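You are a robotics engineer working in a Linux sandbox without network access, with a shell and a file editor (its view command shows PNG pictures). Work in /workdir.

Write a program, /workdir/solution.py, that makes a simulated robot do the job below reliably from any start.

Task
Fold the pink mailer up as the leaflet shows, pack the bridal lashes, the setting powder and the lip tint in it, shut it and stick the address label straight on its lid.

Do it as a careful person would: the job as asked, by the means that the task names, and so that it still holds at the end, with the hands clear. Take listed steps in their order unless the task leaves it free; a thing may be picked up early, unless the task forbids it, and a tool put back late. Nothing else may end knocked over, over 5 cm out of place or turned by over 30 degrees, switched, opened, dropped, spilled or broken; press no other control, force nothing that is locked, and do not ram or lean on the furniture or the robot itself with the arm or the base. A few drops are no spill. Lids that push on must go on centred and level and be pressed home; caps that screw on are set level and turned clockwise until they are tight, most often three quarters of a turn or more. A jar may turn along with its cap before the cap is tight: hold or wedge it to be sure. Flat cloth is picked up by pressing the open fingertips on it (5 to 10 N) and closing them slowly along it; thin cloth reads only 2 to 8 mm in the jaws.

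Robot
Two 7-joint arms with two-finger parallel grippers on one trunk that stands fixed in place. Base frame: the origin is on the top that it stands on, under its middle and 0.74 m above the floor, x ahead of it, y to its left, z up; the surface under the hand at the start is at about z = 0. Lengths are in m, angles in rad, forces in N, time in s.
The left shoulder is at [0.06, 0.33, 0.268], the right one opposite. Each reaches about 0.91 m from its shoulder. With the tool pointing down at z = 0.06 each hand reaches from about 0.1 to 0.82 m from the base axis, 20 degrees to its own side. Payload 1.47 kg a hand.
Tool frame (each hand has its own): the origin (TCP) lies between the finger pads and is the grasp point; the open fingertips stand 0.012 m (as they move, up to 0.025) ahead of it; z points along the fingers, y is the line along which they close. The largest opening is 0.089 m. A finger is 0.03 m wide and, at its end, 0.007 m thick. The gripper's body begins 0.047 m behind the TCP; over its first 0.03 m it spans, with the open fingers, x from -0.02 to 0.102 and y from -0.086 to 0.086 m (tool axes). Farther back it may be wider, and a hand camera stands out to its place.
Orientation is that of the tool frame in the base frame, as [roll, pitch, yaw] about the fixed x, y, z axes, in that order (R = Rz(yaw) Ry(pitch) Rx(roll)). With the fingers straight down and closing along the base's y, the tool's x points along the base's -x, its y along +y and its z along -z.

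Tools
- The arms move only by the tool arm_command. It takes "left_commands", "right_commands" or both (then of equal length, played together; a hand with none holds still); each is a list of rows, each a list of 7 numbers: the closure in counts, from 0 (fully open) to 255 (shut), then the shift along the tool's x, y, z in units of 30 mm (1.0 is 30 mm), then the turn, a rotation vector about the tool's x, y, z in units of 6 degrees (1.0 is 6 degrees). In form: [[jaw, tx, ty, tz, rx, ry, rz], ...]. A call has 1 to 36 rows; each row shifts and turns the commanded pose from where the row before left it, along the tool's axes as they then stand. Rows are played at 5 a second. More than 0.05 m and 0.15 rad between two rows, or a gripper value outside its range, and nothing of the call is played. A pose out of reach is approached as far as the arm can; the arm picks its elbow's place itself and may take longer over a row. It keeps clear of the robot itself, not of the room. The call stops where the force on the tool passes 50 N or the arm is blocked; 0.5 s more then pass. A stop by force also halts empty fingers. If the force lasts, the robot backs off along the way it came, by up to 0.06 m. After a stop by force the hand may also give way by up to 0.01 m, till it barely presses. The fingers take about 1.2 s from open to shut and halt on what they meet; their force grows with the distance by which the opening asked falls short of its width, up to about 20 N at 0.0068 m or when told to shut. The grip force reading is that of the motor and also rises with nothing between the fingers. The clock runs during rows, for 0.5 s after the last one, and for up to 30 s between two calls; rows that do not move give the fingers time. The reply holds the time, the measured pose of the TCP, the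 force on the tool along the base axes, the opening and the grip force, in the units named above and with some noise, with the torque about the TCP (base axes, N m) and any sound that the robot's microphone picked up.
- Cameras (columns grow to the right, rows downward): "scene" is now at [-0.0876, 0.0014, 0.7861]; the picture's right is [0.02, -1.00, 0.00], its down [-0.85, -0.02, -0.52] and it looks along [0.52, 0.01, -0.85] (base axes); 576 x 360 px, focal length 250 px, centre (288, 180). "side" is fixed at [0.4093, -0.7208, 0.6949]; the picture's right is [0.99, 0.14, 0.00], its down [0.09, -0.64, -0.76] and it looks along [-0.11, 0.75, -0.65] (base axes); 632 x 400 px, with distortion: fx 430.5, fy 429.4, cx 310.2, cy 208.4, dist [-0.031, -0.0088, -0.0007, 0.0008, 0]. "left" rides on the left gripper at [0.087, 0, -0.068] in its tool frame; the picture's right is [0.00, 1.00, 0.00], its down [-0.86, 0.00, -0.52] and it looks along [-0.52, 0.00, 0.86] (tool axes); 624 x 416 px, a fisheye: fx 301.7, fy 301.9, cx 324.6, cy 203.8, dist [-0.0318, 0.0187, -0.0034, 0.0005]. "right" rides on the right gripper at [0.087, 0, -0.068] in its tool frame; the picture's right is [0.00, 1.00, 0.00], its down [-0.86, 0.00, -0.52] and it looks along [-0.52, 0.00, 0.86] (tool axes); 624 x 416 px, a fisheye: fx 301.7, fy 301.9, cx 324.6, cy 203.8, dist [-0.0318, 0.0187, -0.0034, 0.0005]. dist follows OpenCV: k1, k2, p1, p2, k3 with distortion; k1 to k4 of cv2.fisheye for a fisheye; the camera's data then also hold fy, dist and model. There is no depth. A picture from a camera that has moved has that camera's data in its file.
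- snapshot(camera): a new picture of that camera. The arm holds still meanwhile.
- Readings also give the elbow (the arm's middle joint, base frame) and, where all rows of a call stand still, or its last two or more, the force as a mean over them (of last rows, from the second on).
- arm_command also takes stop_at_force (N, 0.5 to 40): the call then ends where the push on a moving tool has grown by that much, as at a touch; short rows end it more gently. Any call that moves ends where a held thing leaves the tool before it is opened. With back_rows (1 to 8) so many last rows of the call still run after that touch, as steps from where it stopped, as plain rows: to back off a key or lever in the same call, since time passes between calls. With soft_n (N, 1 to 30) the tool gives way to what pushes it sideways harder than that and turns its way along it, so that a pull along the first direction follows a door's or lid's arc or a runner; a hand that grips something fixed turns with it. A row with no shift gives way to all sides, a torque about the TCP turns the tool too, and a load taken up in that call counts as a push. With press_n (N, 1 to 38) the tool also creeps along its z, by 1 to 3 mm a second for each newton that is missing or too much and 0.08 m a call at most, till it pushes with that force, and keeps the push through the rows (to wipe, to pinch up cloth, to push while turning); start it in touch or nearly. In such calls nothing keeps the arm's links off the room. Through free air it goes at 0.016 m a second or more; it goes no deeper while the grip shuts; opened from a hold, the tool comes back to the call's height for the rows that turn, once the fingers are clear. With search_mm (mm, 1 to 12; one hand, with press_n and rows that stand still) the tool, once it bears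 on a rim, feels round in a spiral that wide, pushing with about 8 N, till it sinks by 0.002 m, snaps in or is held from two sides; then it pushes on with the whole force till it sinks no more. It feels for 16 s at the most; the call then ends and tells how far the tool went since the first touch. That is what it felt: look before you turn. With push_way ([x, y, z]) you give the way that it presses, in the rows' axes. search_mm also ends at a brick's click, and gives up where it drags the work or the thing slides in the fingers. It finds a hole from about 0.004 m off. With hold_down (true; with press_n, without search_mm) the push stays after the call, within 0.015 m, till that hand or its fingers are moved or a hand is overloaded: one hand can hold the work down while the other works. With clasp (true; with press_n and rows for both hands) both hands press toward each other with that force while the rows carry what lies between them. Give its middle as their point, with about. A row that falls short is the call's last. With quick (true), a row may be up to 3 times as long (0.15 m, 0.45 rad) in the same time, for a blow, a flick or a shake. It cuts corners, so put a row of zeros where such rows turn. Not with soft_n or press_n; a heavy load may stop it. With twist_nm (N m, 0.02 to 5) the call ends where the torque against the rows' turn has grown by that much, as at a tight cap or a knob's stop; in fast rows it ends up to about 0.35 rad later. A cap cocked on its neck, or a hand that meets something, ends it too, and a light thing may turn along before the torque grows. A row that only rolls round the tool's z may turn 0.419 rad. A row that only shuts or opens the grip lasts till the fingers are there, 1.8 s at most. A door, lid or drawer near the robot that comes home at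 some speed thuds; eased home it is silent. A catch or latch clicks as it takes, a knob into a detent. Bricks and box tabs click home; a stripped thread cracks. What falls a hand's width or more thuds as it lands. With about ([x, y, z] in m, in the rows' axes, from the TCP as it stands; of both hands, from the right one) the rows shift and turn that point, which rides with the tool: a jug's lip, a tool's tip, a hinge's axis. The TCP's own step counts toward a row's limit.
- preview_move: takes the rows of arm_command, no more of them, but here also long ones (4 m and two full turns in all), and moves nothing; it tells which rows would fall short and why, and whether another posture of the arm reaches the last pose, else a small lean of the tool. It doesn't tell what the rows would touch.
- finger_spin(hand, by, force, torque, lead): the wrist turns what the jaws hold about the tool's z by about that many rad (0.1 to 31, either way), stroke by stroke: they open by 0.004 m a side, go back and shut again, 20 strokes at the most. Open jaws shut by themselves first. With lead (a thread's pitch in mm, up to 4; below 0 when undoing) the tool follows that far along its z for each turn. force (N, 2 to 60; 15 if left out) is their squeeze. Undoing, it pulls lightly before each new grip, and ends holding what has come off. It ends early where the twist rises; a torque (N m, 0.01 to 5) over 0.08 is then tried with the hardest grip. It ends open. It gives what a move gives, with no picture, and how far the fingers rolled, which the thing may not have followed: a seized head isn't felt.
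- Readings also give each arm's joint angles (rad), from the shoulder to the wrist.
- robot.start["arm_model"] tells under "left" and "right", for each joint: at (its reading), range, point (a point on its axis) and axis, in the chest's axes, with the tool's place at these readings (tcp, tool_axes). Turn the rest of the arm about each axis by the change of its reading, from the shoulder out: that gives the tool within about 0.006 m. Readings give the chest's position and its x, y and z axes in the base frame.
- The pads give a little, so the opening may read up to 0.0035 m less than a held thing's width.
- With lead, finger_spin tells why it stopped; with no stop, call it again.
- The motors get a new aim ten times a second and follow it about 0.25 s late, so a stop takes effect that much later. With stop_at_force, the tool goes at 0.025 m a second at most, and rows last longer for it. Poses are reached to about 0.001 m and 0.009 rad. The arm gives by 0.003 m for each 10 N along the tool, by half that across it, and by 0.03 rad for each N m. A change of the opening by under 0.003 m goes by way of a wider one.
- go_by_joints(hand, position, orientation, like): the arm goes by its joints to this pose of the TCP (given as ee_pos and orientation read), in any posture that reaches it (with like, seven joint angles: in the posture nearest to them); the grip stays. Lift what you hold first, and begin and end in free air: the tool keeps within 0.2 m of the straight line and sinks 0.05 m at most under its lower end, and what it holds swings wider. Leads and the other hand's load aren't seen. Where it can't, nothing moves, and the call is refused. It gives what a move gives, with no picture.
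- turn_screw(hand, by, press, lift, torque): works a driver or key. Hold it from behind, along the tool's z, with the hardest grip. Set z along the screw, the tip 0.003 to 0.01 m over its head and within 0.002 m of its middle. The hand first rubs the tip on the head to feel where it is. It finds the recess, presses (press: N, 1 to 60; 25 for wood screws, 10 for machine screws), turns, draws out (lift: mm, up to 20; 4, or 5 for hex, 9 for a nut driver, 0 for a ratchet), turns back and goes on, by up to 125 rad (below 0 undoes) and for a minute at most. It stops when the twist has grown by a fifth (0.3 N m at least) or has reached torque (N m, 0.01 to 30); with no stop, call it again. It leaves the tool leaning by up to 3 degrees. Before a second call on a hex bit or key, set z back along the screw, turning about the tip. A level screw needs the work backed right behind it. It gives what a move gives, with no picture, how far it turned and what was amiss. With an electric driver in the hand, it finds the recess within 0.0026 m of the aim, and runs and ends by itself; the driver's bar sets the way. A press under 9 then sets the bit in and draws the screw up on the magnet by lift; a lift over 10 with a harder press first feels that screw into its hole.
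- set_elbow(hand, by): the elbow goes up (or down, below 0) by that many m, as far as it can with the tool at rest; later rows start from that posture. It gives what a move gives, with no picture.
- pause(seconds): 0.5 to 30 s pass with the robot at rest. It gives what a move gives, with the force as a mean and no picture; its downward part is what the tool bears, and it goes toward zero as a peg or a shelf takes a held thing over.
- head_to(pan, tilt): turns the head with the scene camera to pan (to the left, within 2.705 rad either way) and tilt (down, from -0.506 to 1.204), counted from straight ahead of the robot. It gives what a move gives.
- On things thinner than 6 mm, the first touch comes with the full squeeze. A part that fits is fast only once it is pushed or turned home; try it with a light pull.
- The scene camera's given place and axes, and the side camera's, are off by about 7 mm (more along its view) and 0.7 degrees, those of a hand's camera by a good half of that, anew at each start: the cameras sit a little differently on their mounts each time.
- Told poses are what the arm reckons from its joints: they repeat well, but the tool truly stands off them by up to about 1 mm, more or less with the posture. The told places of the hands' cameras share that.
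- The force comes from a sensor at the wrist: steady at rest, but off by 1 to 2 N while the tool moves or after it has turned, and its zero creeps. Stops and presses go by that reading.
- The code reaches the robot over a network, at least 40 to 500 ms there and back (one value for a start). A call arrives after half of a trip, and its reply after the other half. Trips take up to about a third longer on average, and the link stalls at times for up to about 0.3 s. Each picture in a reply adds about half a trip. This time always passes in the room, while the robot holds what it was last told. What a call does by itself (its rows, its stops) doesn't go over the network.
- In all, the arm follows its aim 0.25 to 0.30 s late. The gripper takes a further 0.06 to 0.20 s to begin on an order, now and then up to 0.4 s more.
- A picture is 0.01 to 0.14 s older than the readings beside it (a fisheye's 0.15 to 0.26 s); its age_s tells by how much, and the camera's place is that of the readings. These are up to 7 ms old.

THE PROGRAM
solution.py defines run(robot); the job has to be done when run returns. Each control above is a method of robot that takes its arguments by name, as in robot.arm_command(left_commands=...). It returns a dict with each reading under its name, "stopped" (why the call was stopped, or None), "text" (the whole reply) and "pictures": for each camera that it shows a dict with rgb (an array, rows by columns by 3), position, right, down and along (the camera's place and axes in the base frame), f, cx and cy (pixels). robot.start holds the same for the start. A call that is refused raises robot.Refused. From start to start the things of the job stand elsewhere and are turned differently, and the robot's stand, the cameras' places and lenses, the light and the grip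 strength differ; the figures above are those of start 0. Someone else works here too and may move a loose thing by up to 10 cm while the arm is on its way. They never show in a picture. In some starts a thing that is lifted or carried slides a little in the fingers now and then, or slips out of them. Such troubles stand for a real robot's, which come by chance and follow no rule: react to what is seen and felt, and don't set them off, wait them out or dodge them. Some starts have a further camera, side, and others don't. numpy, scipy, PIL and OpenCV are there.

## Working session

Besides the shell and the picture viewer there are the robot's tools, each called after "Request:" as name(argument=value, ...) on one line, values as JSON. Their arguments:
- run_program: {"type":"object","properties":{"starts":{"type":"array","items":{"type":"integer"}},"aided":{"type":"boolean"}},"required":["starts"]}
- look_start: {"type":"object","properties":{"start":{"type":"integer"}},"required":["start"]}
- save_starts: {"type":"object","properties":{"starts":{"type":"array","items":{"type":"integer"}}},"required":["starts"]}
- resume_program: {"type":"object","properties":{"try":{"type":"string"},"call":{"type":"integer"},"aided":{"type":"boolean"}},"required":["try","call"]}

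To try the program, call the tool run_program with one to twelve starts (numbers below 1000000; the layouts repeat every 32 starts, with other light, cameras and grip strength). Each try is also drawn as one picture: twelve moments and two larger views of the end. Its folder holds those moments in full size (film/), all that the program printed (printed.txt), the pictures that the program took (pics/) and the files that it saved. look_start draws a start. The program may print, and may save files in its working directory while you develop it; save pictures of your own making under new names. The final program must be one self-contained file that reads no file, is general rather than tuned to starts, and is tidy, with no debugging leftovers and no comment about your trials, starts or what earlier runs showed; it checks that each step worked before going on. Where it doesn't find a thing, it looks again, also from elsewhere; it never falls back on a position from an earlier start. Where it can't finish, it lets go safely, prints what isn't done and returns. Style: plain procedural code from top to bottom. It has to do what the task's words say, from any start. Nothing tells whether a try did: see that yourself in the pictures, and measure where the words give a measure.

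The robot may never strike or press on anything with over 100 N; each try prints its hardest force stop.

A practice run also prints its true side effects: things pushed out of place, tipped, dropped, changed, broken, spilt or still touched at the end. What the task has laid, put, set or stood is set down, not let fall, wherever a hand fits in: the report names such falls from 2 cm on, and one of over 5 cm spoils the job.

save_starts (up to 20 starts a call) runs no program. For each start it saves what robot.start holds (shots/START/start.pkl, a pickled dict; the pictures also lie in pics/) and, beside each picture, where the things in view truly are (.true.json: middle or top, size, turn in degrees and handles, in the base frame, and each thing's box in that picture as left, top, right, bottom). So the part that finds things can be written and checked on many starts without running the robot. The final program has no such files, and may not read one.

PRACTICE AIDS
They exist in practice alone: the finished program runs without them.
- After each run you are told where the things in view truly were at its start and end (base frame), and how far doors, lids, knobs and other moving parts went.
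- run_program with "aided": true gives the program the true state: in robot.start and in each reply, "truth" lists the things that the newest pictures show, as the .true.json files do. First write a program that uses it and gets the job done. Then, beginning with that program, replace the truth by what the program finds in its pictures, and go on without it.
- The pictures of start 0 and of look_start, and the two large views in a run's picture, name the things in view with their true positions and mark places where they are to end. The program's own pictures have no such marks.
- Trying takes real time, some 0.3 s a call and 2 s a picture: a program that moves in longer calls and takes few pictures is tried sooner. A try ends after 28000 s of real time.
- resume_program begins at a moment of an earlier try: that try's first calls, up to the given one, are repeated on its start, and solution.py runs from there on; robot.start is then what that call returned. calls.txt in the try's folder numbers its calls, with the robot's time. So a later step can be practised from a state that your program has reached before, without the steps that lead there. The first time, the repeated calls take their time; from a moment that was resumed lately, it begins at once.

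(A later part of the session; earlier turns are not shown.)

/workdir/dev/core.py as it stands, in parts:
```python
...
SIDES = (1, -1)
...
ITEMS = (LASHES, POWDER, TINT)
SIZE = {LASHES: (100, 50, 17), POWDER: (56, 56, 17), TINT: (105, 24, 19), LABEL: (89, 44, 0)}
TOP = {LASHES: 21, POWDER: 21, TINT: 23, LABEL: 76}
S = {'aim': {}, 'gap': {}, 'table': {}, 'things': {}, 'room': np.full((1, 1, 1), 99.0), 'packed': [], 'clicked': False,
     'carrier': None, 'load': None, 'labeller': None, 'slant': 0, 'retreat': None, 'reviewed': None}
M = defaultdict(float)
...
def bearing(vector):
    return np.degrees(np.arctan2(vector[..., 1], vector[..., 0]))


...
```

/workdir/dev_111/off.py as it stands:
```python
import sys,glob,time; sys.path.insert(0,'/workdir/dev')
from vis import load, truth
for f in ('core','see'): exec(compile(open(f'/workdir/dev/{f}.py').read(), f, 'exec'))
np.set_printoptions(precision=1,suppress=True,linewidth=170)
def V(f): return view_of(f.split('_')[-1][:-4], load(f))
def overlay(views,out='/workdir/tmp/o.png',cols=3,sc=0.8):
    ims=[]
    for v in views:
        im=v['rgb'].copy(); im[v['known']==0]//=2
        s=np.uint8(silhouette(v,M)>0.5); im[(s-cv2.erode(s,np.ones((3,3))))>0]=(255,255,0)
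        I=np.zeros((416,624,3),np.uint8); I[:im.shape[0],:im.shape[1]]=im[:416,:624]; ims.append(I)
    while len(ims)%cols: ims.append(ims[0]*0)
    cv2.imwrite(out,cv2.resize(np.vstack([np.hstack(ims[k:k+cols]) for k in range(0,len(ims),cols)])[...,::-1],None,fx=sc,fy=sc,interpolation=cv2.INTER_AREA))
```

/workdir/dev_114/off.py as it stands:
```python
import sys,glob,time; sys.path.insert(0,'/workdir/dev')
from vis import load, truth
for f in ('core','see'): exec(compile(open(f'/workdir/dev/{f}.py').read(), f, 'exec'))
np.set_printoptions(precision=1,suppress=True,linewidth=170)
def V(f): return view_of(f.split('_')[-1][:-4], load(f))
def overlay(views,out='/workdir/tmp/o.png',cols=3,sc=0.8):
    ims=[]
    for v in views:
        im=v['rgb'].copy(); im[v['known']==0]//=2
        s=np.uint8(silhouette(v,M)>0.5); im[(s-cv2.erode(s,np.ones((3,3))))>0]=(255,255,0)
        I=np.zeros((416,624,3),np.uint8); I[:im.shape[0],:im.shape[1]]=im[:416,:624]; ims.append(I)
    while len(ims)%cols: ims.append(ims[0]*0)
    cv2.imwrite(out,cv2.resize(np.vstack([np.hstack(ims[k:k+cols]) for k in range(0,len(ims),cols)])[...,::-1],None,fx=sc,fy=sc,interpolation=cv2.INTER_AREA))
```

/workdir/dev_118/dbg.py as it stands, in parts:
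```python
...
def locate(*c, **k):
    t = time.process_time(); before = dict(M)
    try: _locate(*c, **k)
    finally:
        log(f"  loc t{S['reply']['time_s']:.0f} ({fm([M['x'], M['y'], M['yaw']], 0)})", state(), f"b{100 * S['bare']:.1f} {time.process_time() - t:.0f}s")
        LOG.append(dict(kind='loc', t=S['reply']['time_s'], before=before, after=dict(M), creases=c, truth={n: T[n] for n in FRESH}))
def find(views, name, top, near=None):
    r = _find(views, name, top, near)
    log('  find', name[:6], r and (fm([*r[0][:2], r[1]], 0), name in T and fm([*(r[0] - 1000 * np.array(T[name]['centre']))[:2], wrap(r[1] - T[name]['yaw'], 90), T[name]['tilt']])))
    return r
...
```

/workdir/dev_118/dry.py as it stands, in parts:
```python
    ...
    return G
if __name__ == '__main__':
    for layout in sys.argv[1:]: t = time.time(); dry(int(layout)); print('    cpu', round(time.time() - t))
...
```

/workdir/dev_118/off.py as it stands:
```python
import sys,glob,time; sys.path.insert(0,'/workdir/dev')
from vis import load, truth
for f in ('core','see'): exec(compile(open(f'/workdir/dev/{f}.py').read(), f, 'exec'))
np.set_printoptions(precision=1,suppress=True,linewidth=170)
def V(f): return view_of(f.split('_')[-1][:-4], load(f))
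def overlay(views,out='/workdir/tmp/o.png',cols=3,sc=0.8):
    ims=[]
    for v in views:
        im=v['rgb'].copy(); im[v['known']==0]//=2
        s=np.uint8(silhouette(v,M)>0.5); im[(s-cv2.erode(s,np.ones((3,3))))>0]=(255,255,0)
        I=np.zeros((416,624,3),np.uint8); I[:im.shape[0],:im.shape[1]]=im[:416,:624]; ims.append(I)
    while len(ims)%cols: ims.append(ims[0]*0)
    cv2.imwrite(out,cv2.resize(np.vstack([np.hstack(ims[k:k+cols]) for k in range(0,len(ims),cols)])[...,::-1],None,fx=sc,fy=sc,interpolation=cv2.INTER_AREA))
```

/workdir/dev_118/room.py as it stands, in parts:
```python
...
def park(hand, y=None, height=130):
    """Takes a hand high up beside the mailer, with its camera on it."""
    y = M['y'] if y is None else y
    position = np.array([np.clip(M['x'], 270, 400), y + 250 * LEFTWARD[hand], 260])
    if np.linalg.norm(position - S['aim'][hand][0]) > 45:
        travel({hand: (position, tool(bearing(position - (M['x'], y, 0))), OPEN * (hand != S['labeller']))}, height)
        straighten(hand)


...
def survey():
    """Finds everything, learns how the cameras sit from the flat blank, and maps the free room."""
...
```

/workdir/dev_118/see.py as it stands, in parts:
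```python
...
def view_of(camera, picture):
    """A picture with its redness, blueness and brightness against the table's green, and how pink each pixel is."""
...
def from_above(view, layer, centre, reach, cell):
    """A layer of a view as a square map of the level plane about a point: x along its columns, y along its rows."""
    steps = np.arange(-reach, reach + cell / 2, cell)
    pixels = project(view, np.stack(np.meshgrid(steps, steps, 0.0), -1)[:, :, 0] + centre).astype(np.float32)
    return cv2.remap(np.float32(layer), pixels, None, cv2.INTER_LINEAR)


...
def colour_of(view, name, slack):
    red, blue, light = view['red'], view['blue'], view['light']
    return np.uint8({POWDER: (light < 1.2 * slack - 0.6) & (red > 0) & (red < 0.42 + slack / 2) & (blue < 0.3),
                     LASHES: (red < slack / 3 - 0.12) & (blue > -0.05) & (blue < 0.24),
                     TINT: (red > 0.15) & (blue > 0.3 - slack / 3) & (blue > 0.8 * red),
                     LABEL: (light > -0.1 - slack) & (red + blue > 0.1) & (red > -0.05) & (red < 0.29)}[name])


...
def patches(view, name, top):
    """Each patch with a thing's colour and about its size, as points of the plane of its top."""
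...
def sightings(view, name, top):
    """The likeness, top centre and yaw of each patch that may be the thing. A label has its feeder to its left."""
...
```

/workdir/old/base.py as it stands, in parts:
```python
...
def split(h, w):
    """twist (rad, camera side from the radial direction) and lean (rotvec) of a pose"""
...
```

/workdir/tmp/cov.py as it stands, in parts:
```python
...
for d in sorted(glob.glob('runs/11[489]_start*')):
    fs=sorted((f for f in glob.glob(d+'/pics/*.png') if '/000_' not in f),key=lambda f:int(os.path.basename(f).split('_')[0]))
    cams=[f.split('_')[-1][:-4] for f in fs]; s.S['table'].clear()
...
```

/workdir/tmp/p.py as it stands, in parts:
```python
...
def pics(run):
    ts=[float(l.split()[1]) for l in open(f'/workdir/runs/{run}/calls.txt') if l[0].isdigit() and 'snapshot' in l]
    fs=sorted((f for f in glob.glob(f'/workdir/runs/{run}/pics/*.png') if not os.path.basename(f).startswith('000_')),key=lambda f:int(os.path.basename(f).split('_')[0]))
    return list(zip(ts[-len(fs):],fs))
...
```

```bash
cd /workdir && cp solution.py old/solution_120_final.py && cp -r dev dev_120; tail -75 runs/120_start203/calls.txt | cut -c1-150 | grep -v "snapshot\|pause"; echo; grep -v "snapshot$\|pause$\|arm_command$" runs/120_start206/calls.txt | cut -c1-170 | tail -12; echo; grep -v "snapshot$\|pause$\|arm_command$" runs/120_start197/calls.txt | cut -c1-170 | tail -22
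```

```text
298 678.0 s go_by_joints
301 681.9 s arm_command
304 686.9 s arm_command
305 691.2 s arm_command
308 693.6 s arm_command
309 694.8 s arm_command
310 696.1 s arm_command
311 698.6 s arm_command
314 708.0 s arm_command
315 709.1 s arm_command
320 717.6 s arm_command
323 721.4 s arm_command
326 726.3 s arm_command
327 730.1 s arm_command
330 732.4 s arm_command
331 733.5 s arm_command
332 734.9 s arm_command
333 737.4 s arm_command
336 744.7 s arm_command
341 749.6 s arm_command
342 750.7 s arm_command
343 752.2 s arm_command
344 753.5 s arm_command
345 756.2 s arm_command
350 761.0 s arm_command
351 762.3 s arm_command
352 763.4 s arm_command
353 764.7 s arm_command
354 767.4 s arm_command
359 772.5 s arm_command
360 773.8 s arm_command
361 775.3 s arm_command
362 776.6 s arm_command
363 779.6 s arm_command
368 784.5 s arm_command
369 785.8 s arm_command
370 787.5 s arm_command
371 789.6 s arm_command
372 792.6 s arm_command

6 11.4 s set_elbow
13 19.9 s set_elbow
18 27.1 s set_elbow
44 76.9 s go_by_joints
192 392.0 s set_elbow
214 426.6 s go_by_joints
223 445.1 s go_by_joints
229 452.1 s go_by_joints
246 480.2 s go_by_joints
252 487.3 s set_elbow
312 579.7 s set_elbow
382 729.7 s set_elbow

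16 27.7 s set_elbow
17 29.1 s set_elbow
42 83.1 s go_by_joints
44 87.9 s go_by_joints
166 369.7 s set_elbow
183 410.6 s set_elbow
184 412.4 s go_by_joints
213 493.5 s go_by_joints
225 509.3 s set_elbow
247 552.9 s set_elbow
269 590.1 s go_by_joints
403 866.0 s go_by_joints
```

View /workdir/runs/120_start203/film.png

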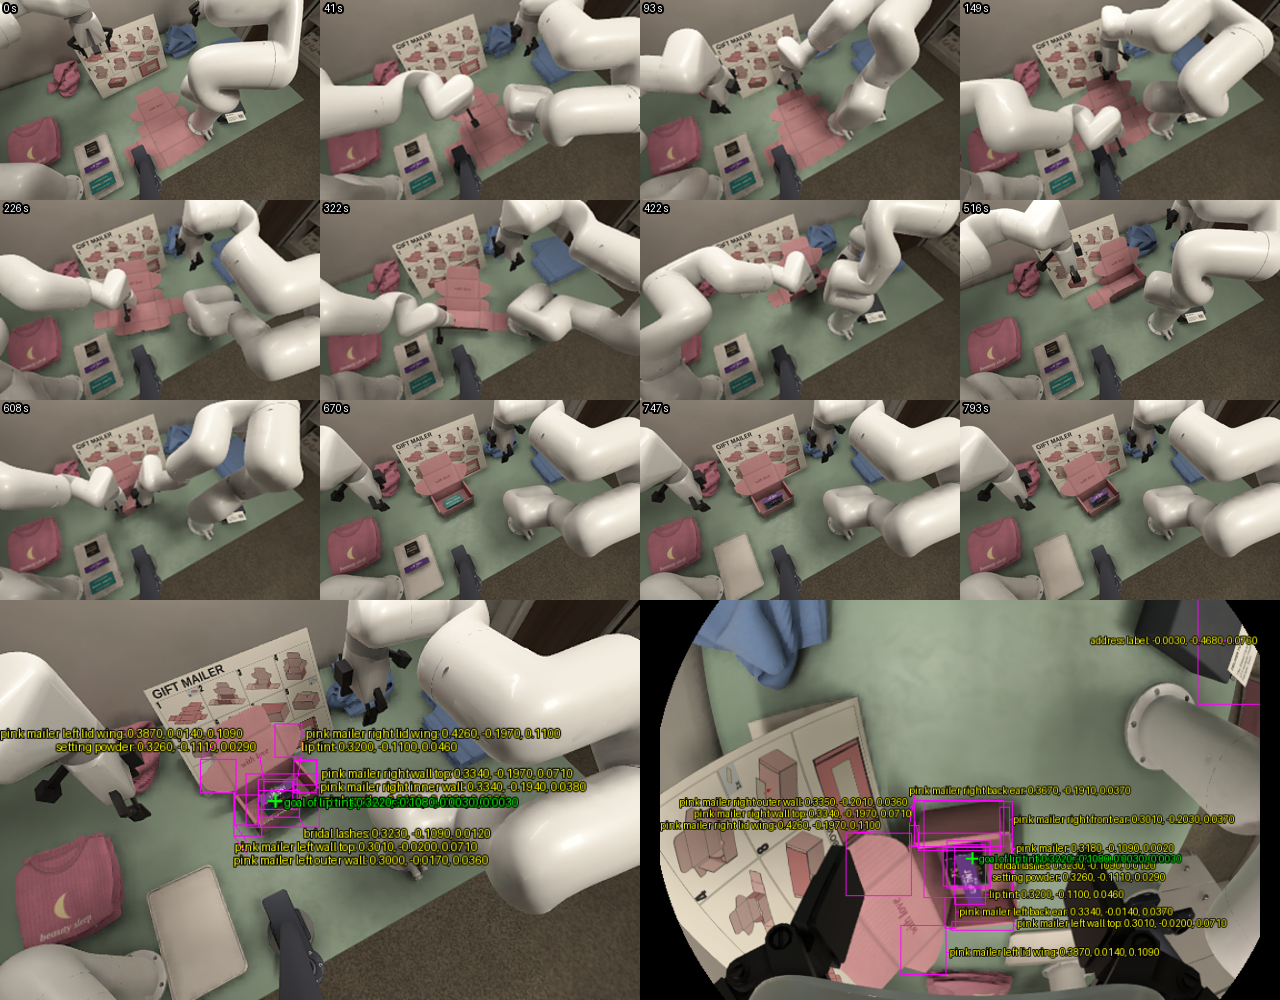

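```bash
cd /workdir && for d in runs/118_start*; do grep -A1 "^# fold one wing" $d/log.txt | tail -1 | cut -c1-130; done; sed -n 209,240p runs/120_start206/calls.txt | tr '\n' ';' | sed 's/arm_command/arm/g; s/snapshot/snap/g'; python3 tmp/p.py 3 0.66 120_start206:426-470:right
```

```text
  loc t486 (452,1,98) lwt=94/90 rwt=94/90 riw=85/90 d=-1.1,0.1,-0.5 b0.3 0s
  loc t538 (374,118,65) l=-33/-33 lwt=94/90 rwt=94/90 d=-1.2,-0.8,0.4 b0.5 0s
  loc t516 (389,-2,74)  d=-0.5,0.8,0.5 b0.7 0s
  loc t502 (450,-25,88)  d=-0.6,0,-0.2 b0.3 0s
  elbow t793 left -43,-49,32,145,23,81,65 -> -20,-42,15,146,10,76,79 []
  loc t507 (436,28,77) l=-32/-29 rwt=94/90 d=0.3,1.4,0.1 b0.2 0s
  loc t892 (322,107,-98) tf=5/-2 lwt=85/90 rwt=84/90 d=0.6,-4,-0.7 b0.5 0s
  loc t884 (344,87,-101) tf=6/7 lwt=94/90 rwt=94/90 riw=85/90 d=-0.1,-3.3,-0.7 b0.6 0s
  loc t515 (334,-1,81) rwt=94/90 riw=86/90 d=0.6,0.4,-0.3 b0.3 0s
  loc t579 (430,-93,101) lwt=94/90 rwt=94/90 riw=85/90 d=0.8,0.2,-0.2 b0.5 0s
  loc t492 (447,-108,100) rwt=94/90 riw=86/90 d=-0.2,-0.2,0.2 b0.3 0s
  loc t780 (348,-85,-80) tf=6/-3 lwt=94/90 rwt=94/90 riw=85/90 d=-1.1,-2.9,1.0 b0.9 0s
209 420.8 s pause;210 420.9 s snap;211 421.2 s snap;212 421.4 s snap;213 425.1 s arm;214 426.6 s go_by_joints;215 427.7 s pause;216 427.9 s snap;217 430.5 s arm;218 431.7 s pause;219 431.8 s snap;220 438.9 s arm;221 440.2 s arm;222 443.5 s arm;223 445.1 s go_by_joints;224 446.3 s pause;225 446.4 s snap;226 446.7 s snap;227 446.9 s snap;228 450.5 s arm;229 452.1 s go_by_joints;230 453.2 s pause;231 453.4 s snap;232 455.8 s arm;233 456.9 s pause;234 457.0 s snap;235 460.6 s arm;236 466.4 s arm;237 467.6 s pause;238 467.8 s snap;239 469.5 s arm;240 470.6 s arm;6 (550, 1236, 3)
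```

View /workdir/tmp/o.png

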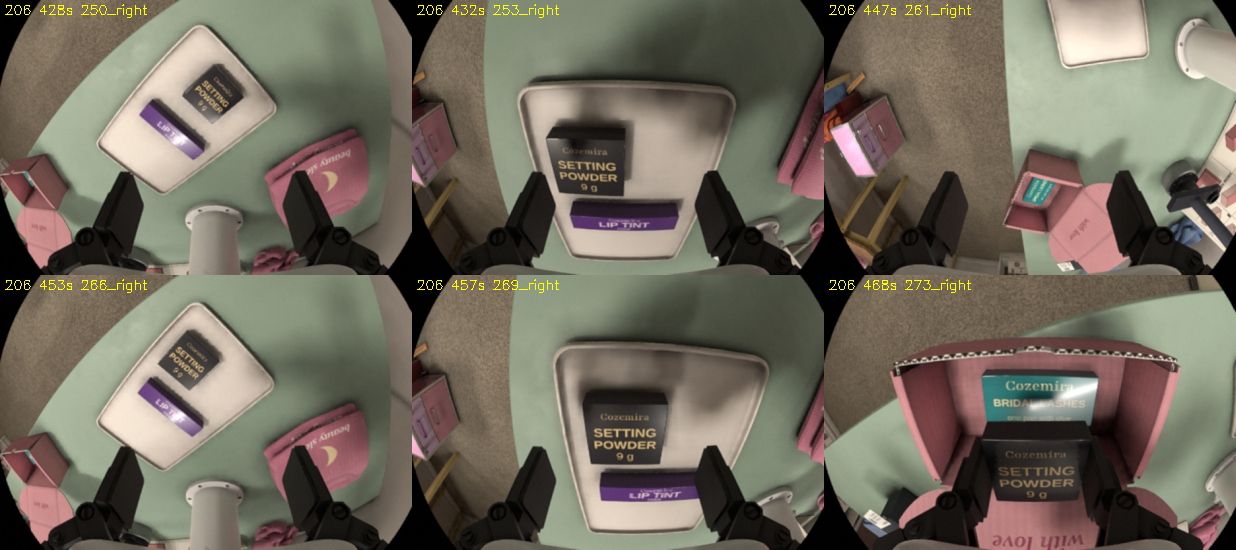

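```bash
cd /workdir && cat > tmp/close.py <<'E'
import sys,glob,os,json,cv2,numpy as np,importlib.util
sp=importlib.util.spec_from_file_location('s','/workdir/old/solution_120_final.py'); s=importlib.util.module_from_spec(sp); sp.loader.exec_module(s)
def load(f):
    p=json.load(open(f[:-4]+'.json')); p['rgb']=cv2.imread(f)[...,::-1].copy(); return p
def tcp_of(v):
    R=np.array([v['right'],v['down'],v['along']]).T@np.array([[0,1,0],[-.857,0,-.515],[-.515,0,.857]])
    return 1000*np.array(v['position'])-R@(87,0,-68),R
def closes(pattern):
  for d in sorted(glob.glob(pattern)):
    fs=sorted((f for f in glob.glob(d+'/pics/*.png') if '/000_' not in f),key=lambda f:int(os.path.basename(f).split('_')[0]))
    cams=[f.split('_')[-1][:-4] for f in fs]; s.S['table'].clear()
    for c in s.HANDS: s.view_of(c,load(fs[cams.index(c)]))
    order=list((s.LASHES,s.POWDER,s.TINT) if '120_' in d else (s.POWDER,s.LASHES,s.TINT))
    for k,f in enumerate(fs):
        if cams[k] in s.HANDS and order:
            t,R=tcp_of(json.load(open(f[:-4]+'.json')))
            if t[2]<85:
                name=order[0]; v=s.view_of(cams[k],load(f)); c=np.r_[(t+12*R[:,2])[:2],s.TOP[name]]
                yield d,f,name,v,c,R
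                if cams[k+1]==cams[k] and 85<tcp_of(json.load(open(fs[k+1][:-4]+'.json')))[0][2]<150: order.pop(0)
if __name__=='__main__':
  from collections import defaultdict
  out=defaultdict(list)
  for p in ('runs/119_*','runs/120_*','runs/118_*'):
    for d,f,name,v,c,R in closes(p):
        r=s.find([v],name,s.TOP[name],c); L=sum(x[0] for x in s.sightings(v,name,s.TOP[name]))
        sh=s.from_above(v,s.colour_of(v,name,.15),c,s.SIZE[name][1]/2,2).mean()
        out[d[-3:]].append(f"{name[-4:]} L{L:.1f} s{sh:.2f} "+('NONE' if r is None else '%.0f,%.0f'%tuple(((r[0]-c)@R)[:2])))
  for k,v in out.items(): print(k,' | '.join(v))
E
python3 tmp/close.py; cat > tmp/lean.py <<'E'
import sys
exec(open('/workdir/dev/off.py').read()); exec(open('/workdir/dev/room.py').read())
sys.path.insert(0,'/workdir/tmp'); from p import pics
A=pics('120_start203'); P=[f for t,f in A]
def look(*c): return [V(P.pop(0)) for _ in c]
def travel(*a): pass
survey()
for creases in (['front'],['front','back','lid']):
  M.update({'x':320,'y':-108,'yaw':-79,'front':90,'back':86,'lid':-30,**{(n,s):90 for n in ('outer','top','inner','front ear','back ear') for s in SIDES}}); S['packed']=list(ITEMS)
  P[:]=[f for t,f in A if t>744]; locate(*creases); print({k:round(M[k],1) for k in ('x','y','yaw','front','back','lid')})
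E
python3 tmp/lean.py
```

```text
184 wder L0.0 s0.79 NONE | wder L0.0 s0.76 NONE | wder L0.0 s0.79 NONE | wder L0.0 s0.56 NONE | wder L0.0 s0.55 NONE | wder L0.0 s0.55 NONE | wder L0.0 s0.54 NONE | wder L0.0 s0.80 NONE | shes L1.9 s0.73 -0,-5 | tint L2.1 s0.79 0,-3
185 wder L0.0 s0.54 NONE | wder L0.0 s0.58 NONE | wder L0.0 s0.44 NONE | wder L0.0 s0.84 NONE | wder L0.0 s0.91 NONE | wder L0.0 s0.50 NONE | wder L0.0 s0.52 NONE | wder L1.0 s0.56 10,-1 | shes L1.0 s0.72 9,-4 | tint L1.0 s0.76 8,-4
186 wder L0.0 s0.96 NONE | wder L0.0 s0.95 NONE | wder L0.0 s0.92 NONE | wder L0.0 s0.73 NONE | wder L0.0 s0.61 NONE | wder L0.0 s0.64 NONE | wder L0.0 s0.77 NONE | wder L0.0 s0.80 NONE | wder L0.0 s0.91 NONE | shes L2.3 s0.83 6,-1 | tint L2.3 s0.86 6,-2
187 wder L0.0 s0.82 NONE | wder L0.0 s0.83 NONE | wder L0.0 s0.75 NONE | wder L0.0 s0.88 NONE | wder L0.0 s0.84 NONE | wder L0.0 s0.68 NONE | wder L0.0 s0.68 NONE | wder L0.3 s0.71 NONE | shes L2.0 s0.75 7,-1 | tint L2.0 s0.84 7,-0
188 wder L0.0 s0.83 NONE | wder L0.0 s0.83 NONE | wder L0.0 s0.88 NONE | wder L0.0 s0.71 NONE | wder L0.0 s0.56 NONE | wder L0.0 s0.55 NONE | wder L0.0 s0.73 NONE | wder L0.0 s0.75 NONE | wder L0.4 s0.93 3,0 | shes L2.2 s0.75 3,4 | tint L1.4 s0.71 3,6
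189 wder L0.0 s0.71 NONE | wder L0.0 s0.75 NONE | wder L0.0 s0.55 NONE | wder L0.0 s0.29 NONE | wder L0.0 s0.65 NONE | wder L0.0 s0.69 NONE | wder L0.0 s0.54 NONE | wder L0.0 s0.37 NONE | wder L0.0 s0.35 NONE | wder L0.9 s0.93 4,-1 | shes L1.4 s0.73 3,4 | tint L0.9 s0.80 2,1
190 wder L0.0 s0.45 NONE | wder L0.0 s0.45 NONE | wder L0.0 s0.40 NONE | wder L0.0 s0.72 NONE | wder L0.0 s0.80 NONE | wder L0.0 s0.67 NONE | wder L0.0 s0.71 NONE | wder L0.0 s0.88 NONE | shes L2.2 s0.77 1,2 | tint L2.3 s0.76 1,4
191 wder L0.0 s0.86 NONE | wder L0.0 s0.82 NONE | wder L0.0 s0.78 NONE | wder L0.0 s0.72 NONE | wder L0.0 s0.77 NONE | wder L0.0 s0.66 NONE | wder L0.0 s0.68 NONE | wder L0.0 s0.69 NONE | wder L0.7 s0.87 4,-3 | shes L0.7 s0.74 1,-4 | tint L1.9 s0.80 2,-4
192 wder L0.0 s0.35 NONE | wder L0.0 s0.39 NONE | wder L0.0 s0.35 NONE | wder L0.0 s0.58 NONE | wder L0.0 s0.54 NONE | wder L0.0 s0.57 NONE | wder L0.0 s0.28 NONE | wder L0.0 s0.28 NONE | wder L0.5 s0.84 -0,1 | shes L2.3 s0.84 2,-0 | tint L2.3 s0.87 3,-0
193 wder L0.0 s0.49 NONE | wder L0.0 s0.51 NONE | wder L0.0 s0.44 NONE | wder L0.0 s0.81 NONE | wder L0.0 s0.81 NONE | wder L0.0 s0.73 NONE | wder L0.0 s0.66 NONE | wder L0.0 s0.65 NONE | wder L0.0 s0.67 NONE | wder L0.3 s0.86 NONE | shes L2.2 s0.81 -3,-1 | tint L2.2 s0.89 -3,-1
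194 wder L0.0 s0.74 NONE | wder L0.0 s0.69 NONE | wder L0.0 s0.57 NONE | wder L0.0 s0.72 NONE | wder L0.0 s0.71 NONE | wder L0.0 s0.59 NONE | wder L0.0 s0.60 NONE | wder L0.7 s0.85 10,-3 | shes L1.4 s0.73 5,-3 | tint L1.6 s0.74 5,-4
195 wder L0.0 s0.52 NONE | wder L0.0 s0.57 NONE | wder L0.0 s0.50 NONE | wder L0.0 s0.79 NONE | wder L0.0 s0.63 NONE | wder L0.0 s0.65 NONE | wder L0.0 s0.73 NONE | wder L0.0 s0.72 NONE | wder L0.5 s0.84 5,2 | shes L2.4 s0.82 4,2 | tint L2.3 s0.96 5,0
196 shes L0.0 s0.00 NONE | shes L0.0 s0.00 NONE | shes L0.0 s0.00 NONE | shes L0.0 s0.00 NONE | shes L0.0 s0.00 NONE | shes L0.0 s0.00 NONE | shes L0.0 s0.00 NONE | shes L1.5 s0.37 1,33 | shes L1.8 s0.82 0,3 | shes L1.7 s0.81 0,3 | wder L0.0 s0.84 NONE | tint L1.9 s0.88 3,2
197 shes L0.0 s0.00 NONE | shes L0.0 s0.00 NONE | shes L0.0 s0.00 NONE | shes L0.0 s0.00 NONE | shes L0.0 s0.00 NONE | shes L0.0 s0.00 NONE | shes L0.0 s0.00 NONE | shes L2.0 s0.77 2,1 | wder L0.5 s0.95 0,-5 | tint L2.1 s0.79 1,3
198 shes L0.0 s0.00 NONE | shes L0.0 s0.00 NONE | shes L0.0 s0.00 NONE | shes L0.0 s0.00 NONE | shes L0.0 s0.00 NONE | shes L0.0 s0.00 NONE | shes L0.0 s0.00 NONE | shes L0.0 s0.00 NONE | shes L0.0 s0.00 NONE | shes L1.3 s0.72 2,-8 | wder L0.7 s0.62 5,-6 | tint L2.3 s0.69 2,-6
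199 shes L0.0 s0.00 NONE | shes L0.0 s0.00 NONE | shes L0.0 s0.00 NONE | shes L0.0 s0.00 NONE | shes L0.0 s0.00 NONE | shes L0.0 s0.00 NONE | shes L0.0 s0.00 NONE | shes L0.0 s0.00 NONE | shes L0.0 s0.00 NONE | shes L2.1 s0.84 3,0 | wder L0.5 s0.93 8,0 | tint L1.9 s0.00 -6,29 | tint L2.2 s0.86 2,2
200 shes L0.0 s0.00 NONE | shes L0.0 s0.00 NONE | shes L0.0 s0.00 NONE | shes L0.0 s0.00 NONE | shes L0.0 s0.00 NONE | shes L0.0 s0.00 NONE | shes L0.0 s0.00 NONE | shes L0.0 s0.00 NONE | shes L0.0 s0.00 NONE | shes L1.8 s0.81 2,3 | wder L1.0 s0.81 6,1 | tint L1.9 s0.83 3,2
201 shes L0.0 s0.00 NONE | shes L0.0 s0.00 NONE | shes L0.0 s0.00 NONE | shes L0.0 s0.00 NONE | shes L0.0 s0.00 NONE | shes L0.0 s0.00 NONE | shes L0.0 s0.00 NONE | shes L0.0 s0.00 NONE | shes L0.0 s0.00 NONE | shes L1.3 s0.68 -2,7 | wder L1.1 s0.84 1,-2 | tint L0.9 s0.66 -1,5
202 shes L0.0 s0.00 NONE | shes L0.0 s0.00 NONE | shes L0.0 s0.00 NONE | shes L0.0 s0.00 NONE | shes L0.0 s0.00 NONE | shes L0.0 s0.00 NONE | shes L0.0 s0.00 NONE | shes L0.0 s0.00 NONE | shes L0.0 s0.00 NONE | shes L0.0 s0.00 NONE | shes L1.7 s0.79 0,-2 | wder L0.7 s0.91 2,-0 | tint L2.1 s0.83 -0,-2
203 shes L0.0 s0.00 NONE | shes L0.0 s0.00 NONE | shes L0.0 s0.00 NONE | shes L0.0 s0.00 NONE | shes L0.0 s0.00 NONE | shes L0.0 s0.00 NONE | shes L0.0 s0.00 NONE | shes L0.0 s0.00 NONE | shes L0.0 s0.00 NONE | shes L1.6 s0.62 5,10 | wder L1.4 s0.80 5,6 | tint L1.1 s0.51 3,8
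204 shes L0.0 s0.00 NONE | shes L0.0 s0.00 NONE | shes L0.0 s0.00 NONE | shes L0.0 s0.00 NONE | shes L0.0 s0.00 NONE | shes L0.0 s0.00 NONE | shes L0.0 s0.00 NONE | shes L0.0 s0.00 NONE | shes L2.4 s0.39 11,-31 | shes L2.3 s0.84 -0,-2 | shes L2.3 s0.82 -1,-1 | wder L1.0 s0.78 -4,-2 | tint L1.9 s0.71 0,-6
205 shes L0.0 s0.00 NONE | shes L0.0 s0.00 NONE | shes L0.0 s0.00 NONE | shes L0.0 s0.00 NONE | shes L0.0 s0.00 NONE | shes L0.0 s0.00 NONE | shes L0.0 s0.00 NONE | shes L2.1 s0.80 5,-0 | wder L0.3 s0.93 NONE | tint L1.7 s0.83 7,-0
206 shes L0.0 s0.00 NONE | shes L0.0 s0.00 NONE | shes L0.0 s0.00 NONE | shes L0.0 s0.00 NONE | shes L0.0 s0.00 NONE | shes L0.0 s0.00 NONE | shes L0.0 s0.00 NONE | shes L2.1 s0.80 2,-2 | wder L0.0 s0.51 NONE | wder L0.0 s0.83 NONE | tint L2.3 s0.81 3,-3
207 shes L0.0 s0.00 NONE | shes L0.0 s0.00 NONE | shes L0.0 s0.00 NONE | shes L0.0 s0.00 NONE | shes L0.0 s0.00 NONE | shes L0.0 s0.00 NONE | shes L0.0 s0.00 NONE | shes L2.3 s0.82 6,-4 | wder L0.4 s0.92 7,-2 | tint L2.4 s0.82 6,-4
172 wder L0.0 s0.55 NONE | wder L0.0 s0.54 NONE | wder L0.0 s0.45 NONE | wder L0.0 s0.75 NONE | wder L0.0 s0.77 NONE | wder L0.0 s0.78 NONE | wder L0.0 s0.75 NONE | wder L0.0 s0.76 NONE | wder L0.2 s0.88 NONE | shes L1.8 s0.86 -1,2 | tint L1.7 s0.98 1,0
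173 wder L0.0 s0.54 NONE | wder L0.0 s0.48 NONE | wder L0.0 s0.41 NONE | wder L0.0 s0.79 NONE | wder L0.0 s0.74 NONE | wder L0.0 s0.60 NONE | wder L0.0 s0.40 NONE | wder L0.4 s0.94 3,-1 | shes L2.2 s0.87 3,2 | tint L1.3 s0.80 3,3
174 wder L0.0 s0.75 NONE | wder L0.0 s0.74 NONE | wder L0.0 s0.78 NONE | wder L0.0 s0.92 NONE | wder L0.0 s0.88 NONE | wder L0.0 s0.83 NONE | wder L0.0 s0.66 NONE | wder L0.0 s0.66 NONE | wder L0.2 s0.88 NONE | shes L2.0 s0.80 4,-2 | tint L2.1 s0.91 4,-1
175 wder L0.0 s0.52 NONE | wder L0.0 s0.43 NONE | wder L0.0 s0.83 NONE | wder L0.0 s0.61 NONE | wder L0.0 s0.55 NONE | wder L0.0 s0.58 NONE | wder L0.0 s0.55 NONE | wder L0.6 s0.84 0,-2 | shes L2.2 s0.83 2,-5 | tint L2.2 s0.74 0,-6
176 wder L0.0 s0.52 NONE | wder L0.0 s0.57 NONE | wder L0.0 s0.73 NONE | wder L0.0 s0.70 NONE | wder L0.0 s0.67 NONE | wder L0.0 s0.75 NONE | wder L0.0 s0.72 NONE | wder L0.0 s0.63 NONE | wder L0.0 s0.54 NONE | wder L0.5 s0.92 -4,0 | shes L0.8 s0.90 -6,-0 | tint L0.9 s0.98 -6,0
177 wder L0.0 s0.81 NONE | wder L0.0 s0.76 NONE | wder L0.0 s0.69 NONE | wder L0.0 s0.78 NONE | wder L0.0 s0.65 NONE | wder L0.0 s0.49 NONE | wder L0.0 s0.74 NONE | wder L0.0 s0.73 NONE | wder L0.2 s0.83 NONE | shes L2.0 s0.80 -3,3 | tint L2.0 s0.92 -2,1
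178 wder L0.0 s0.71 NONE | wder L0.0 s0.50 NONE | wder L0.0 s0.58 NONE | wder L0.0 s0.66 NONE | wder L0.0 s0.42 NONE | wder L0.0 s0.52 NONE | wder L0.0 s0.38 NONE | wder L0.0 s0.34 NONE | wder L0.0 s0.38 NONE | wder L0.6 s0.85 5,-3 | shes L1.4 s0.84 4,-1 | tint L1.6 s0.86 11,-2
179 wder L0.0 s0.62 NONE | wder L0.0 s0.52 NONE | wder L0.0 s0.47 NONE | wder L0.0 s0.50 NONE | wder L0.0 s0.51 NONE | wder L0.0 s0.70 NONE | wder L0.0 s0.36 NONE | wder L0.0 s0.28 NONE | wder L0.0 s0.24 NONE | wder L0.9 s0.77 6,-6 | shes L2.2 s0.81 2,-2 | tint L2.2 s0.85 4,-2
180 wder L0.0 s0.79 NONE | wder L0.0 s0.75 NONE | wder L0.0 s0.77 NONE | wder L0.0 s0.55 NONE | wder L0.0 s0.55 NONE | wder L0.0 s0.58 NONE | wder L0.0 s0.52 NONE | wder L0.7 s0.90 4,-3 | shes L2.0 s0.77 3,-3 | tint L2.1 s0.80 3,-3
181 wder L0.0 s0.27 NONE | wder L0.0 s0.37 NONE | wder L0.0 s0.30 NONE | wder L0.0 s0.82 NONE | wder L0.0 s0.87 NONE | wder L0.0 s0.83 NONE | wder L0.0 s0.60 NONE | wder L0.0 s0.63 NONE | wder L0.5 s0.89 1,-1 | shes L2.3 s0.78 2,4 | tint L2.3 s0.80 0,3
182 wder L0.0 s0.45 NONE | wder L0.0 s0.46 NONE | wder L0.0 s0.43 NONE | wder L0.0 s0.77 NONE | wder L0.0 s0.85 NONE | wder L0.0 s0.79 NONE | wder L0.0 s0.61 NONE | wder L0.0 s0.63 NONE | wder L0.0 s0.93 NONE | shes L2.0 s0.78 4,-1 | tint L2.2 s0.88 3,-1
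183 wder L0.0 s0.56 NONE | wder L0.0 s0.53 NONE | wder L0.0 s0.49 NONE | wder L0.0 s0.28 NONE | wder L0.0 s0.37 NONE | wder L0.0 s0.40 NONE | wder L0.2 s0.51 NONE | wder L0.0 s0.51 NONE | wder L0.0 s0.49 NONE | wder L1.4 s0.87 5,1 | shes L1.7 s0.71 3,6 | tint L1.5 s0.00 15,-72 | tint L2.0 s0.84 -2,-2
{'x': np.float64(332.7), 'y': np.float64(-78.4), 'yaw': np.float64(-86.2), 'front': np.float64(78.6), 'back': 86, 'lid': -30}
{'x': np.float64(327.4), 'y': np.float64(-79.2), 'yaw': np.float64(-85.5), 'front': np.float64(83.5), 'back': np.float64(83.7), 'lid': -33}
```

```bash
cd /workdir && cat > tmp/close2.py <<'E'
import sys,pickle; sys.path.insert(0,'tmp'); from close import *
keep=[]
for p in ('runs/119_*','runs/120_*','runs/118_*','runs/114_*'):
    for d,f,name,v,c,R in closes(p):
        if s.from_above(v,v['pink'],c,40,2).mean()<0.1 and tcp_of(v)[0][2]>52: keep.append((d[-3:],f,name,v,c,R))
pickle.dump(keep,open('tmp/close.pkl','wb'))
ims=[]
for d,f,name,v,c,R in keep:
    if name==s.POWDER and s.find([v],name,21,c) is None:
        out=[]
        for pts in s.patches(v,name,21):
            ce,si,ya=cv2.minAreaRect(np.float32(pts[:,:2]))
            if np.linalg.norm(ce-c[:2])<60: out.append('%.0fx%.0f/%.2f'%(max(si),min(si),len(pts)/np.prod(si)))
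        print(d,*out)
        m=sum(cv2.morphologyEx(s.colour_of(v,name,k),cv2.MORPH_CLOSE,np.ones((3,3))) for k in (-.25,0,.25))*85
        ims.append(np.vstack([v['rgb'][150:370,170:470,::-1],cv2.cvtColor(np.uint8(m),cv2.COLOR_GRAY2BGR)[150:370,170:470]]))
print(len(keep),sum(k[2]==s.POWDER for k in keep))
ims=(ims+[0*ims[0]]*10)[:10]; cv2.imwrite('tmp/o.png',np.vstack([np.hstack(ims[:5]),np.hstack(ims[5:])]))
E
python3 tmp/close2.py
```

```text
50 0Traceback (most recent call last):
  File "/workdir/tmp/close2.py", line 18, in <module>
    ims=(ims+[0*ims[0]]*10)[:10]; cv2.imwrite('tmp/o.png',np.vstack([np.hstack(ims[:5]),np.hstack(ims[5:])]))
                ~~~^^^
IndexError: list index out of range
```

View /workdir/tmp/o.png

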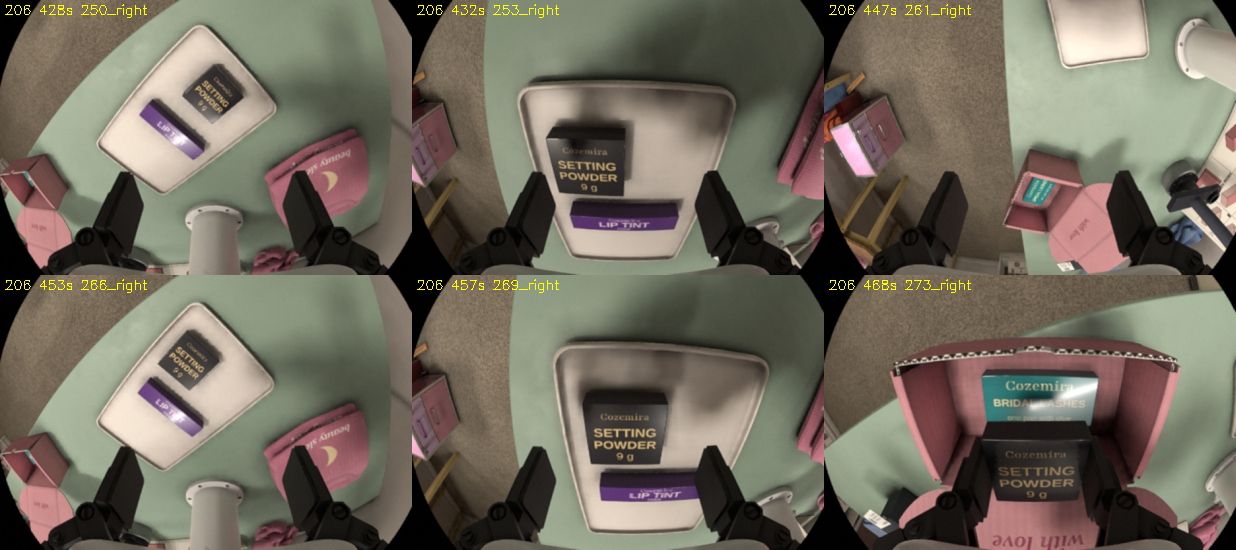

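```bash
cd /workdir && rm tmp/o.png && sed -i "s/if t\[2\]<85:/if t[2]<85 and cams[k-1]==cams[k]:/" tmp/close.py && sed -i "s/if s.from_above(v,v\['pink'\],c,40,2).mean()<0.1 and tcp_of(v)\[0\]\[2\]>52: //" tmp/close2.py && python3 tmp/close2.py
```

```text
184 70x53/0.47
186
187 58x51/0.54 58x55/0.73
190
193 68x55/0.88
196 80x60/0.72
205 66x51/0.74 68x59/0.89
206 73x56/0.79 79x60/0.84
206 69x54/0.60
172 72x58/0.95
174 71x58/0.84
177 72x56/0.78
182 63x51/0.69
163 73x58/0.93
164 54x17/0.91 45x22/0.83
170 67x52/0.41
151 49
```

View /workdir/tmp/o.png

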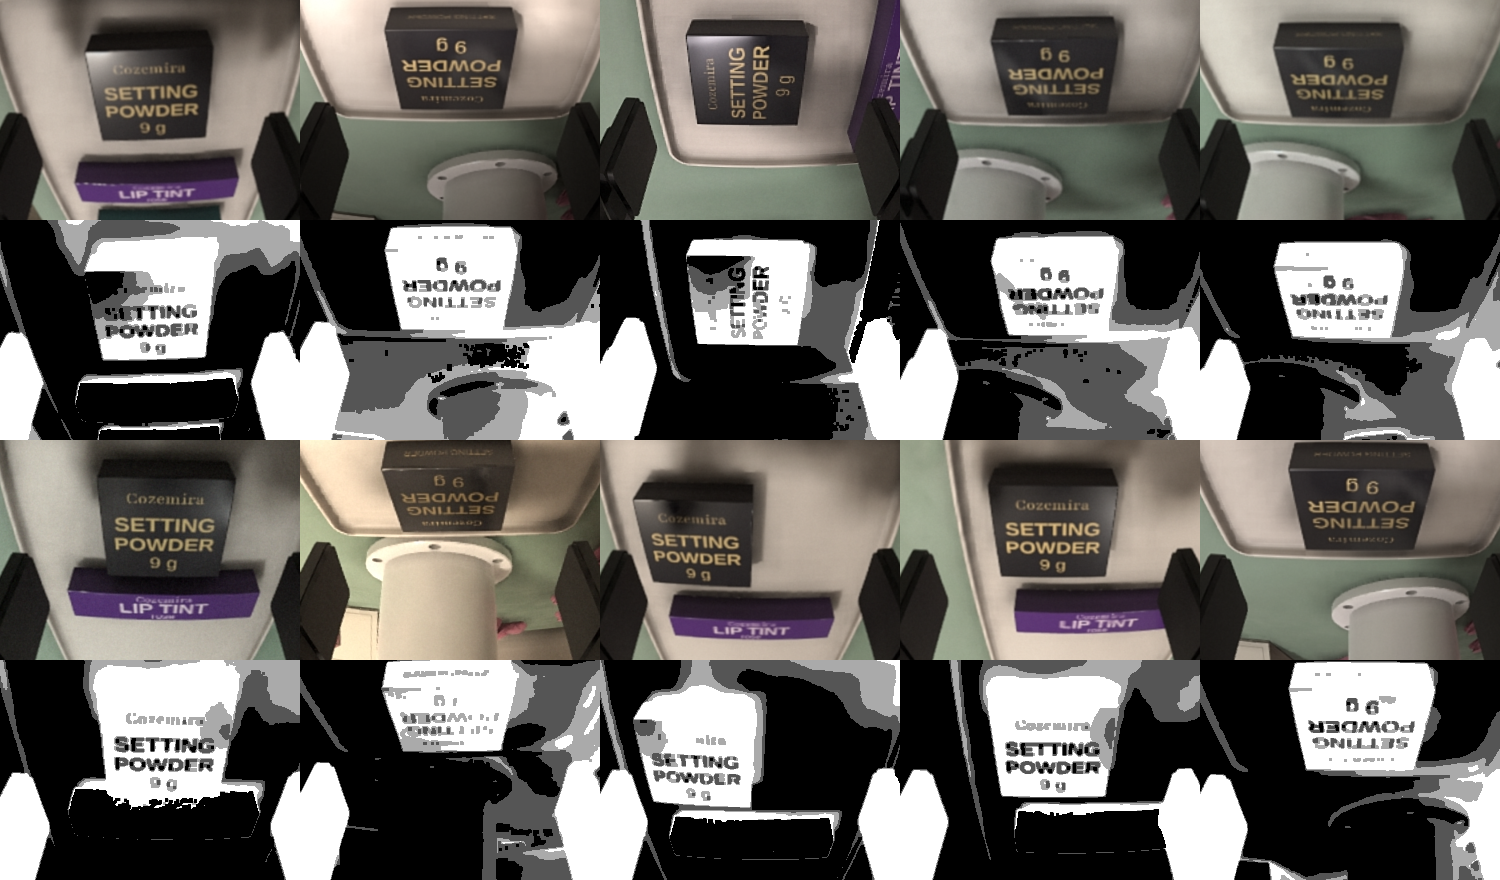

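```bash
cd /workdir && cat > tmp/close3.py <<'E'
import sys,pickle; sys.path.insert(0,'tmp'); from close import *
keep=pickle.load(open('tmp/close.pkl','rb'))
def match(view,name,top,yaw,slacks,ring):
    coloured=s.from_above(view,sum(s.colour_of(view,name,k) for k in slacks),top,110,2)
    steps=np.arange(-64,65,2); local=(steps+1j*steps[:,None])*np.exp(-1j*np.radians(yaw))
    outside=np.maximum(abs(local.real)-s.SIZE[name][0]/2,abs(local.imag)-s.SIZE[name][1]/2)
    shape=np.float32(-np.sign(outside)*(outside<ring))
    _,sc,_,corner=cv2.minMaxLoc(cv2.matchTemplate(coloured,shape,cv2.TM_CCORR))
    return top+np.r_[2*np.array(corner)-46,0],sc/len(slacks)/(shape>0).sum()
ref={}
for d,f,name,v,c,R in keep:
    if name!=s.POWDER and (r:=s.find([v],name,s.TOP[name],c)) and abs(((r[0]-c)@R)[1])<13: ref.setdefault(d,((r[0]-c)@R)[:2])
for slacks,ring in (((-.25,0,.25),10),((-.5,-.25,0),10),((-.75,-.5,-.25,0),10),((-.5,-.25,0),8)):
    rows=[]
    for d,f,name,v,c,R in keep:
        if name==s.POWDER:
            t,sc=match(v,name,c,s.bearing(R[:,1])+90,slacks,ring); rows.append((d,*((t-c)@R)[:2]-ref[d],sc,s.find([v],name,21,c) is None,np.linalg.norm(t-c)))
    a=np.array([r[1:4] for r in rows]); print(slacks,ring,'median',np.median(a,0).round(2),'p90',np.percentile(abs(a[:,:2]),90,axis=0).round(1),'min score',a[:,2].min().round(2),[(r[0],round(r[1]),round(r[2])) for r in rows if abs(r[1])>12 or abs(r[2])>5], 'fallback dist',[round(r[5]) for r in rows if r[4]])
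E
python3 tmp/close3.py; sed -n 158,200p runs/120_start197/calls.txt | tr '\n' ';' | sed 's/arm_command/arm/g; s/snapshot/snap/g'; python3 tmp/p.py 3 0.72 120_start197:335-500:scene
```

```text
158 349.7 s arm;159 354.5 s pause;160 356.6 s arm;161 359.5 s arm;162 362.2 s arm;163 363.7 s arm;164 365.3 s arm;165 368.1 s arm;166 369.7 s set_elbow;167 373.0 s arm;168 374.3 s pause;169 374.6 s snap;170 375.0 s snap;171 375.5 s snap;172 378.5 s arm;173 381.7 s arm;174 387.6 s arm;175 390.8 s arm;176 395.6 s pause;177 397.6 s arm;178 400.6 s arm;179 403.2 s arm;180 404.7 s arm;181 406.1 s arm;182 409.0 s arm;183 410.6 s set_elbow;184 412.4 s go_by_joints;185 415.6 s arm;186 416.9 s pause;187 417.2 s snap;188 417.7 s snap;189 418.1 s snap;190 421.1 s arm;191 424.1 s arm;192 430.3 s arm;193 433.6 s arm;194 438.4 s pause;195 440.4 s arm;196 443.6 s arm;197 448.4 s pause;198 450.3 s arm;199 457.9 s arm;200 459.5 s arm;4 (518, 1245, 3)Traceback (most recent call last):
  File "/workdir/tmp/close3.py", line 17, in <module>
    t,sc=match(v,name,c,s.bearing(R[:,1])+90,slacks,ring); rows.append((d,*((t-c)@R)[:2]-ref[d],sc,s.find([v],name,21,c) is None,np.linalg.norm(t-c)))
                                                                                         ~~~^^^
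KeyError: '168'
```

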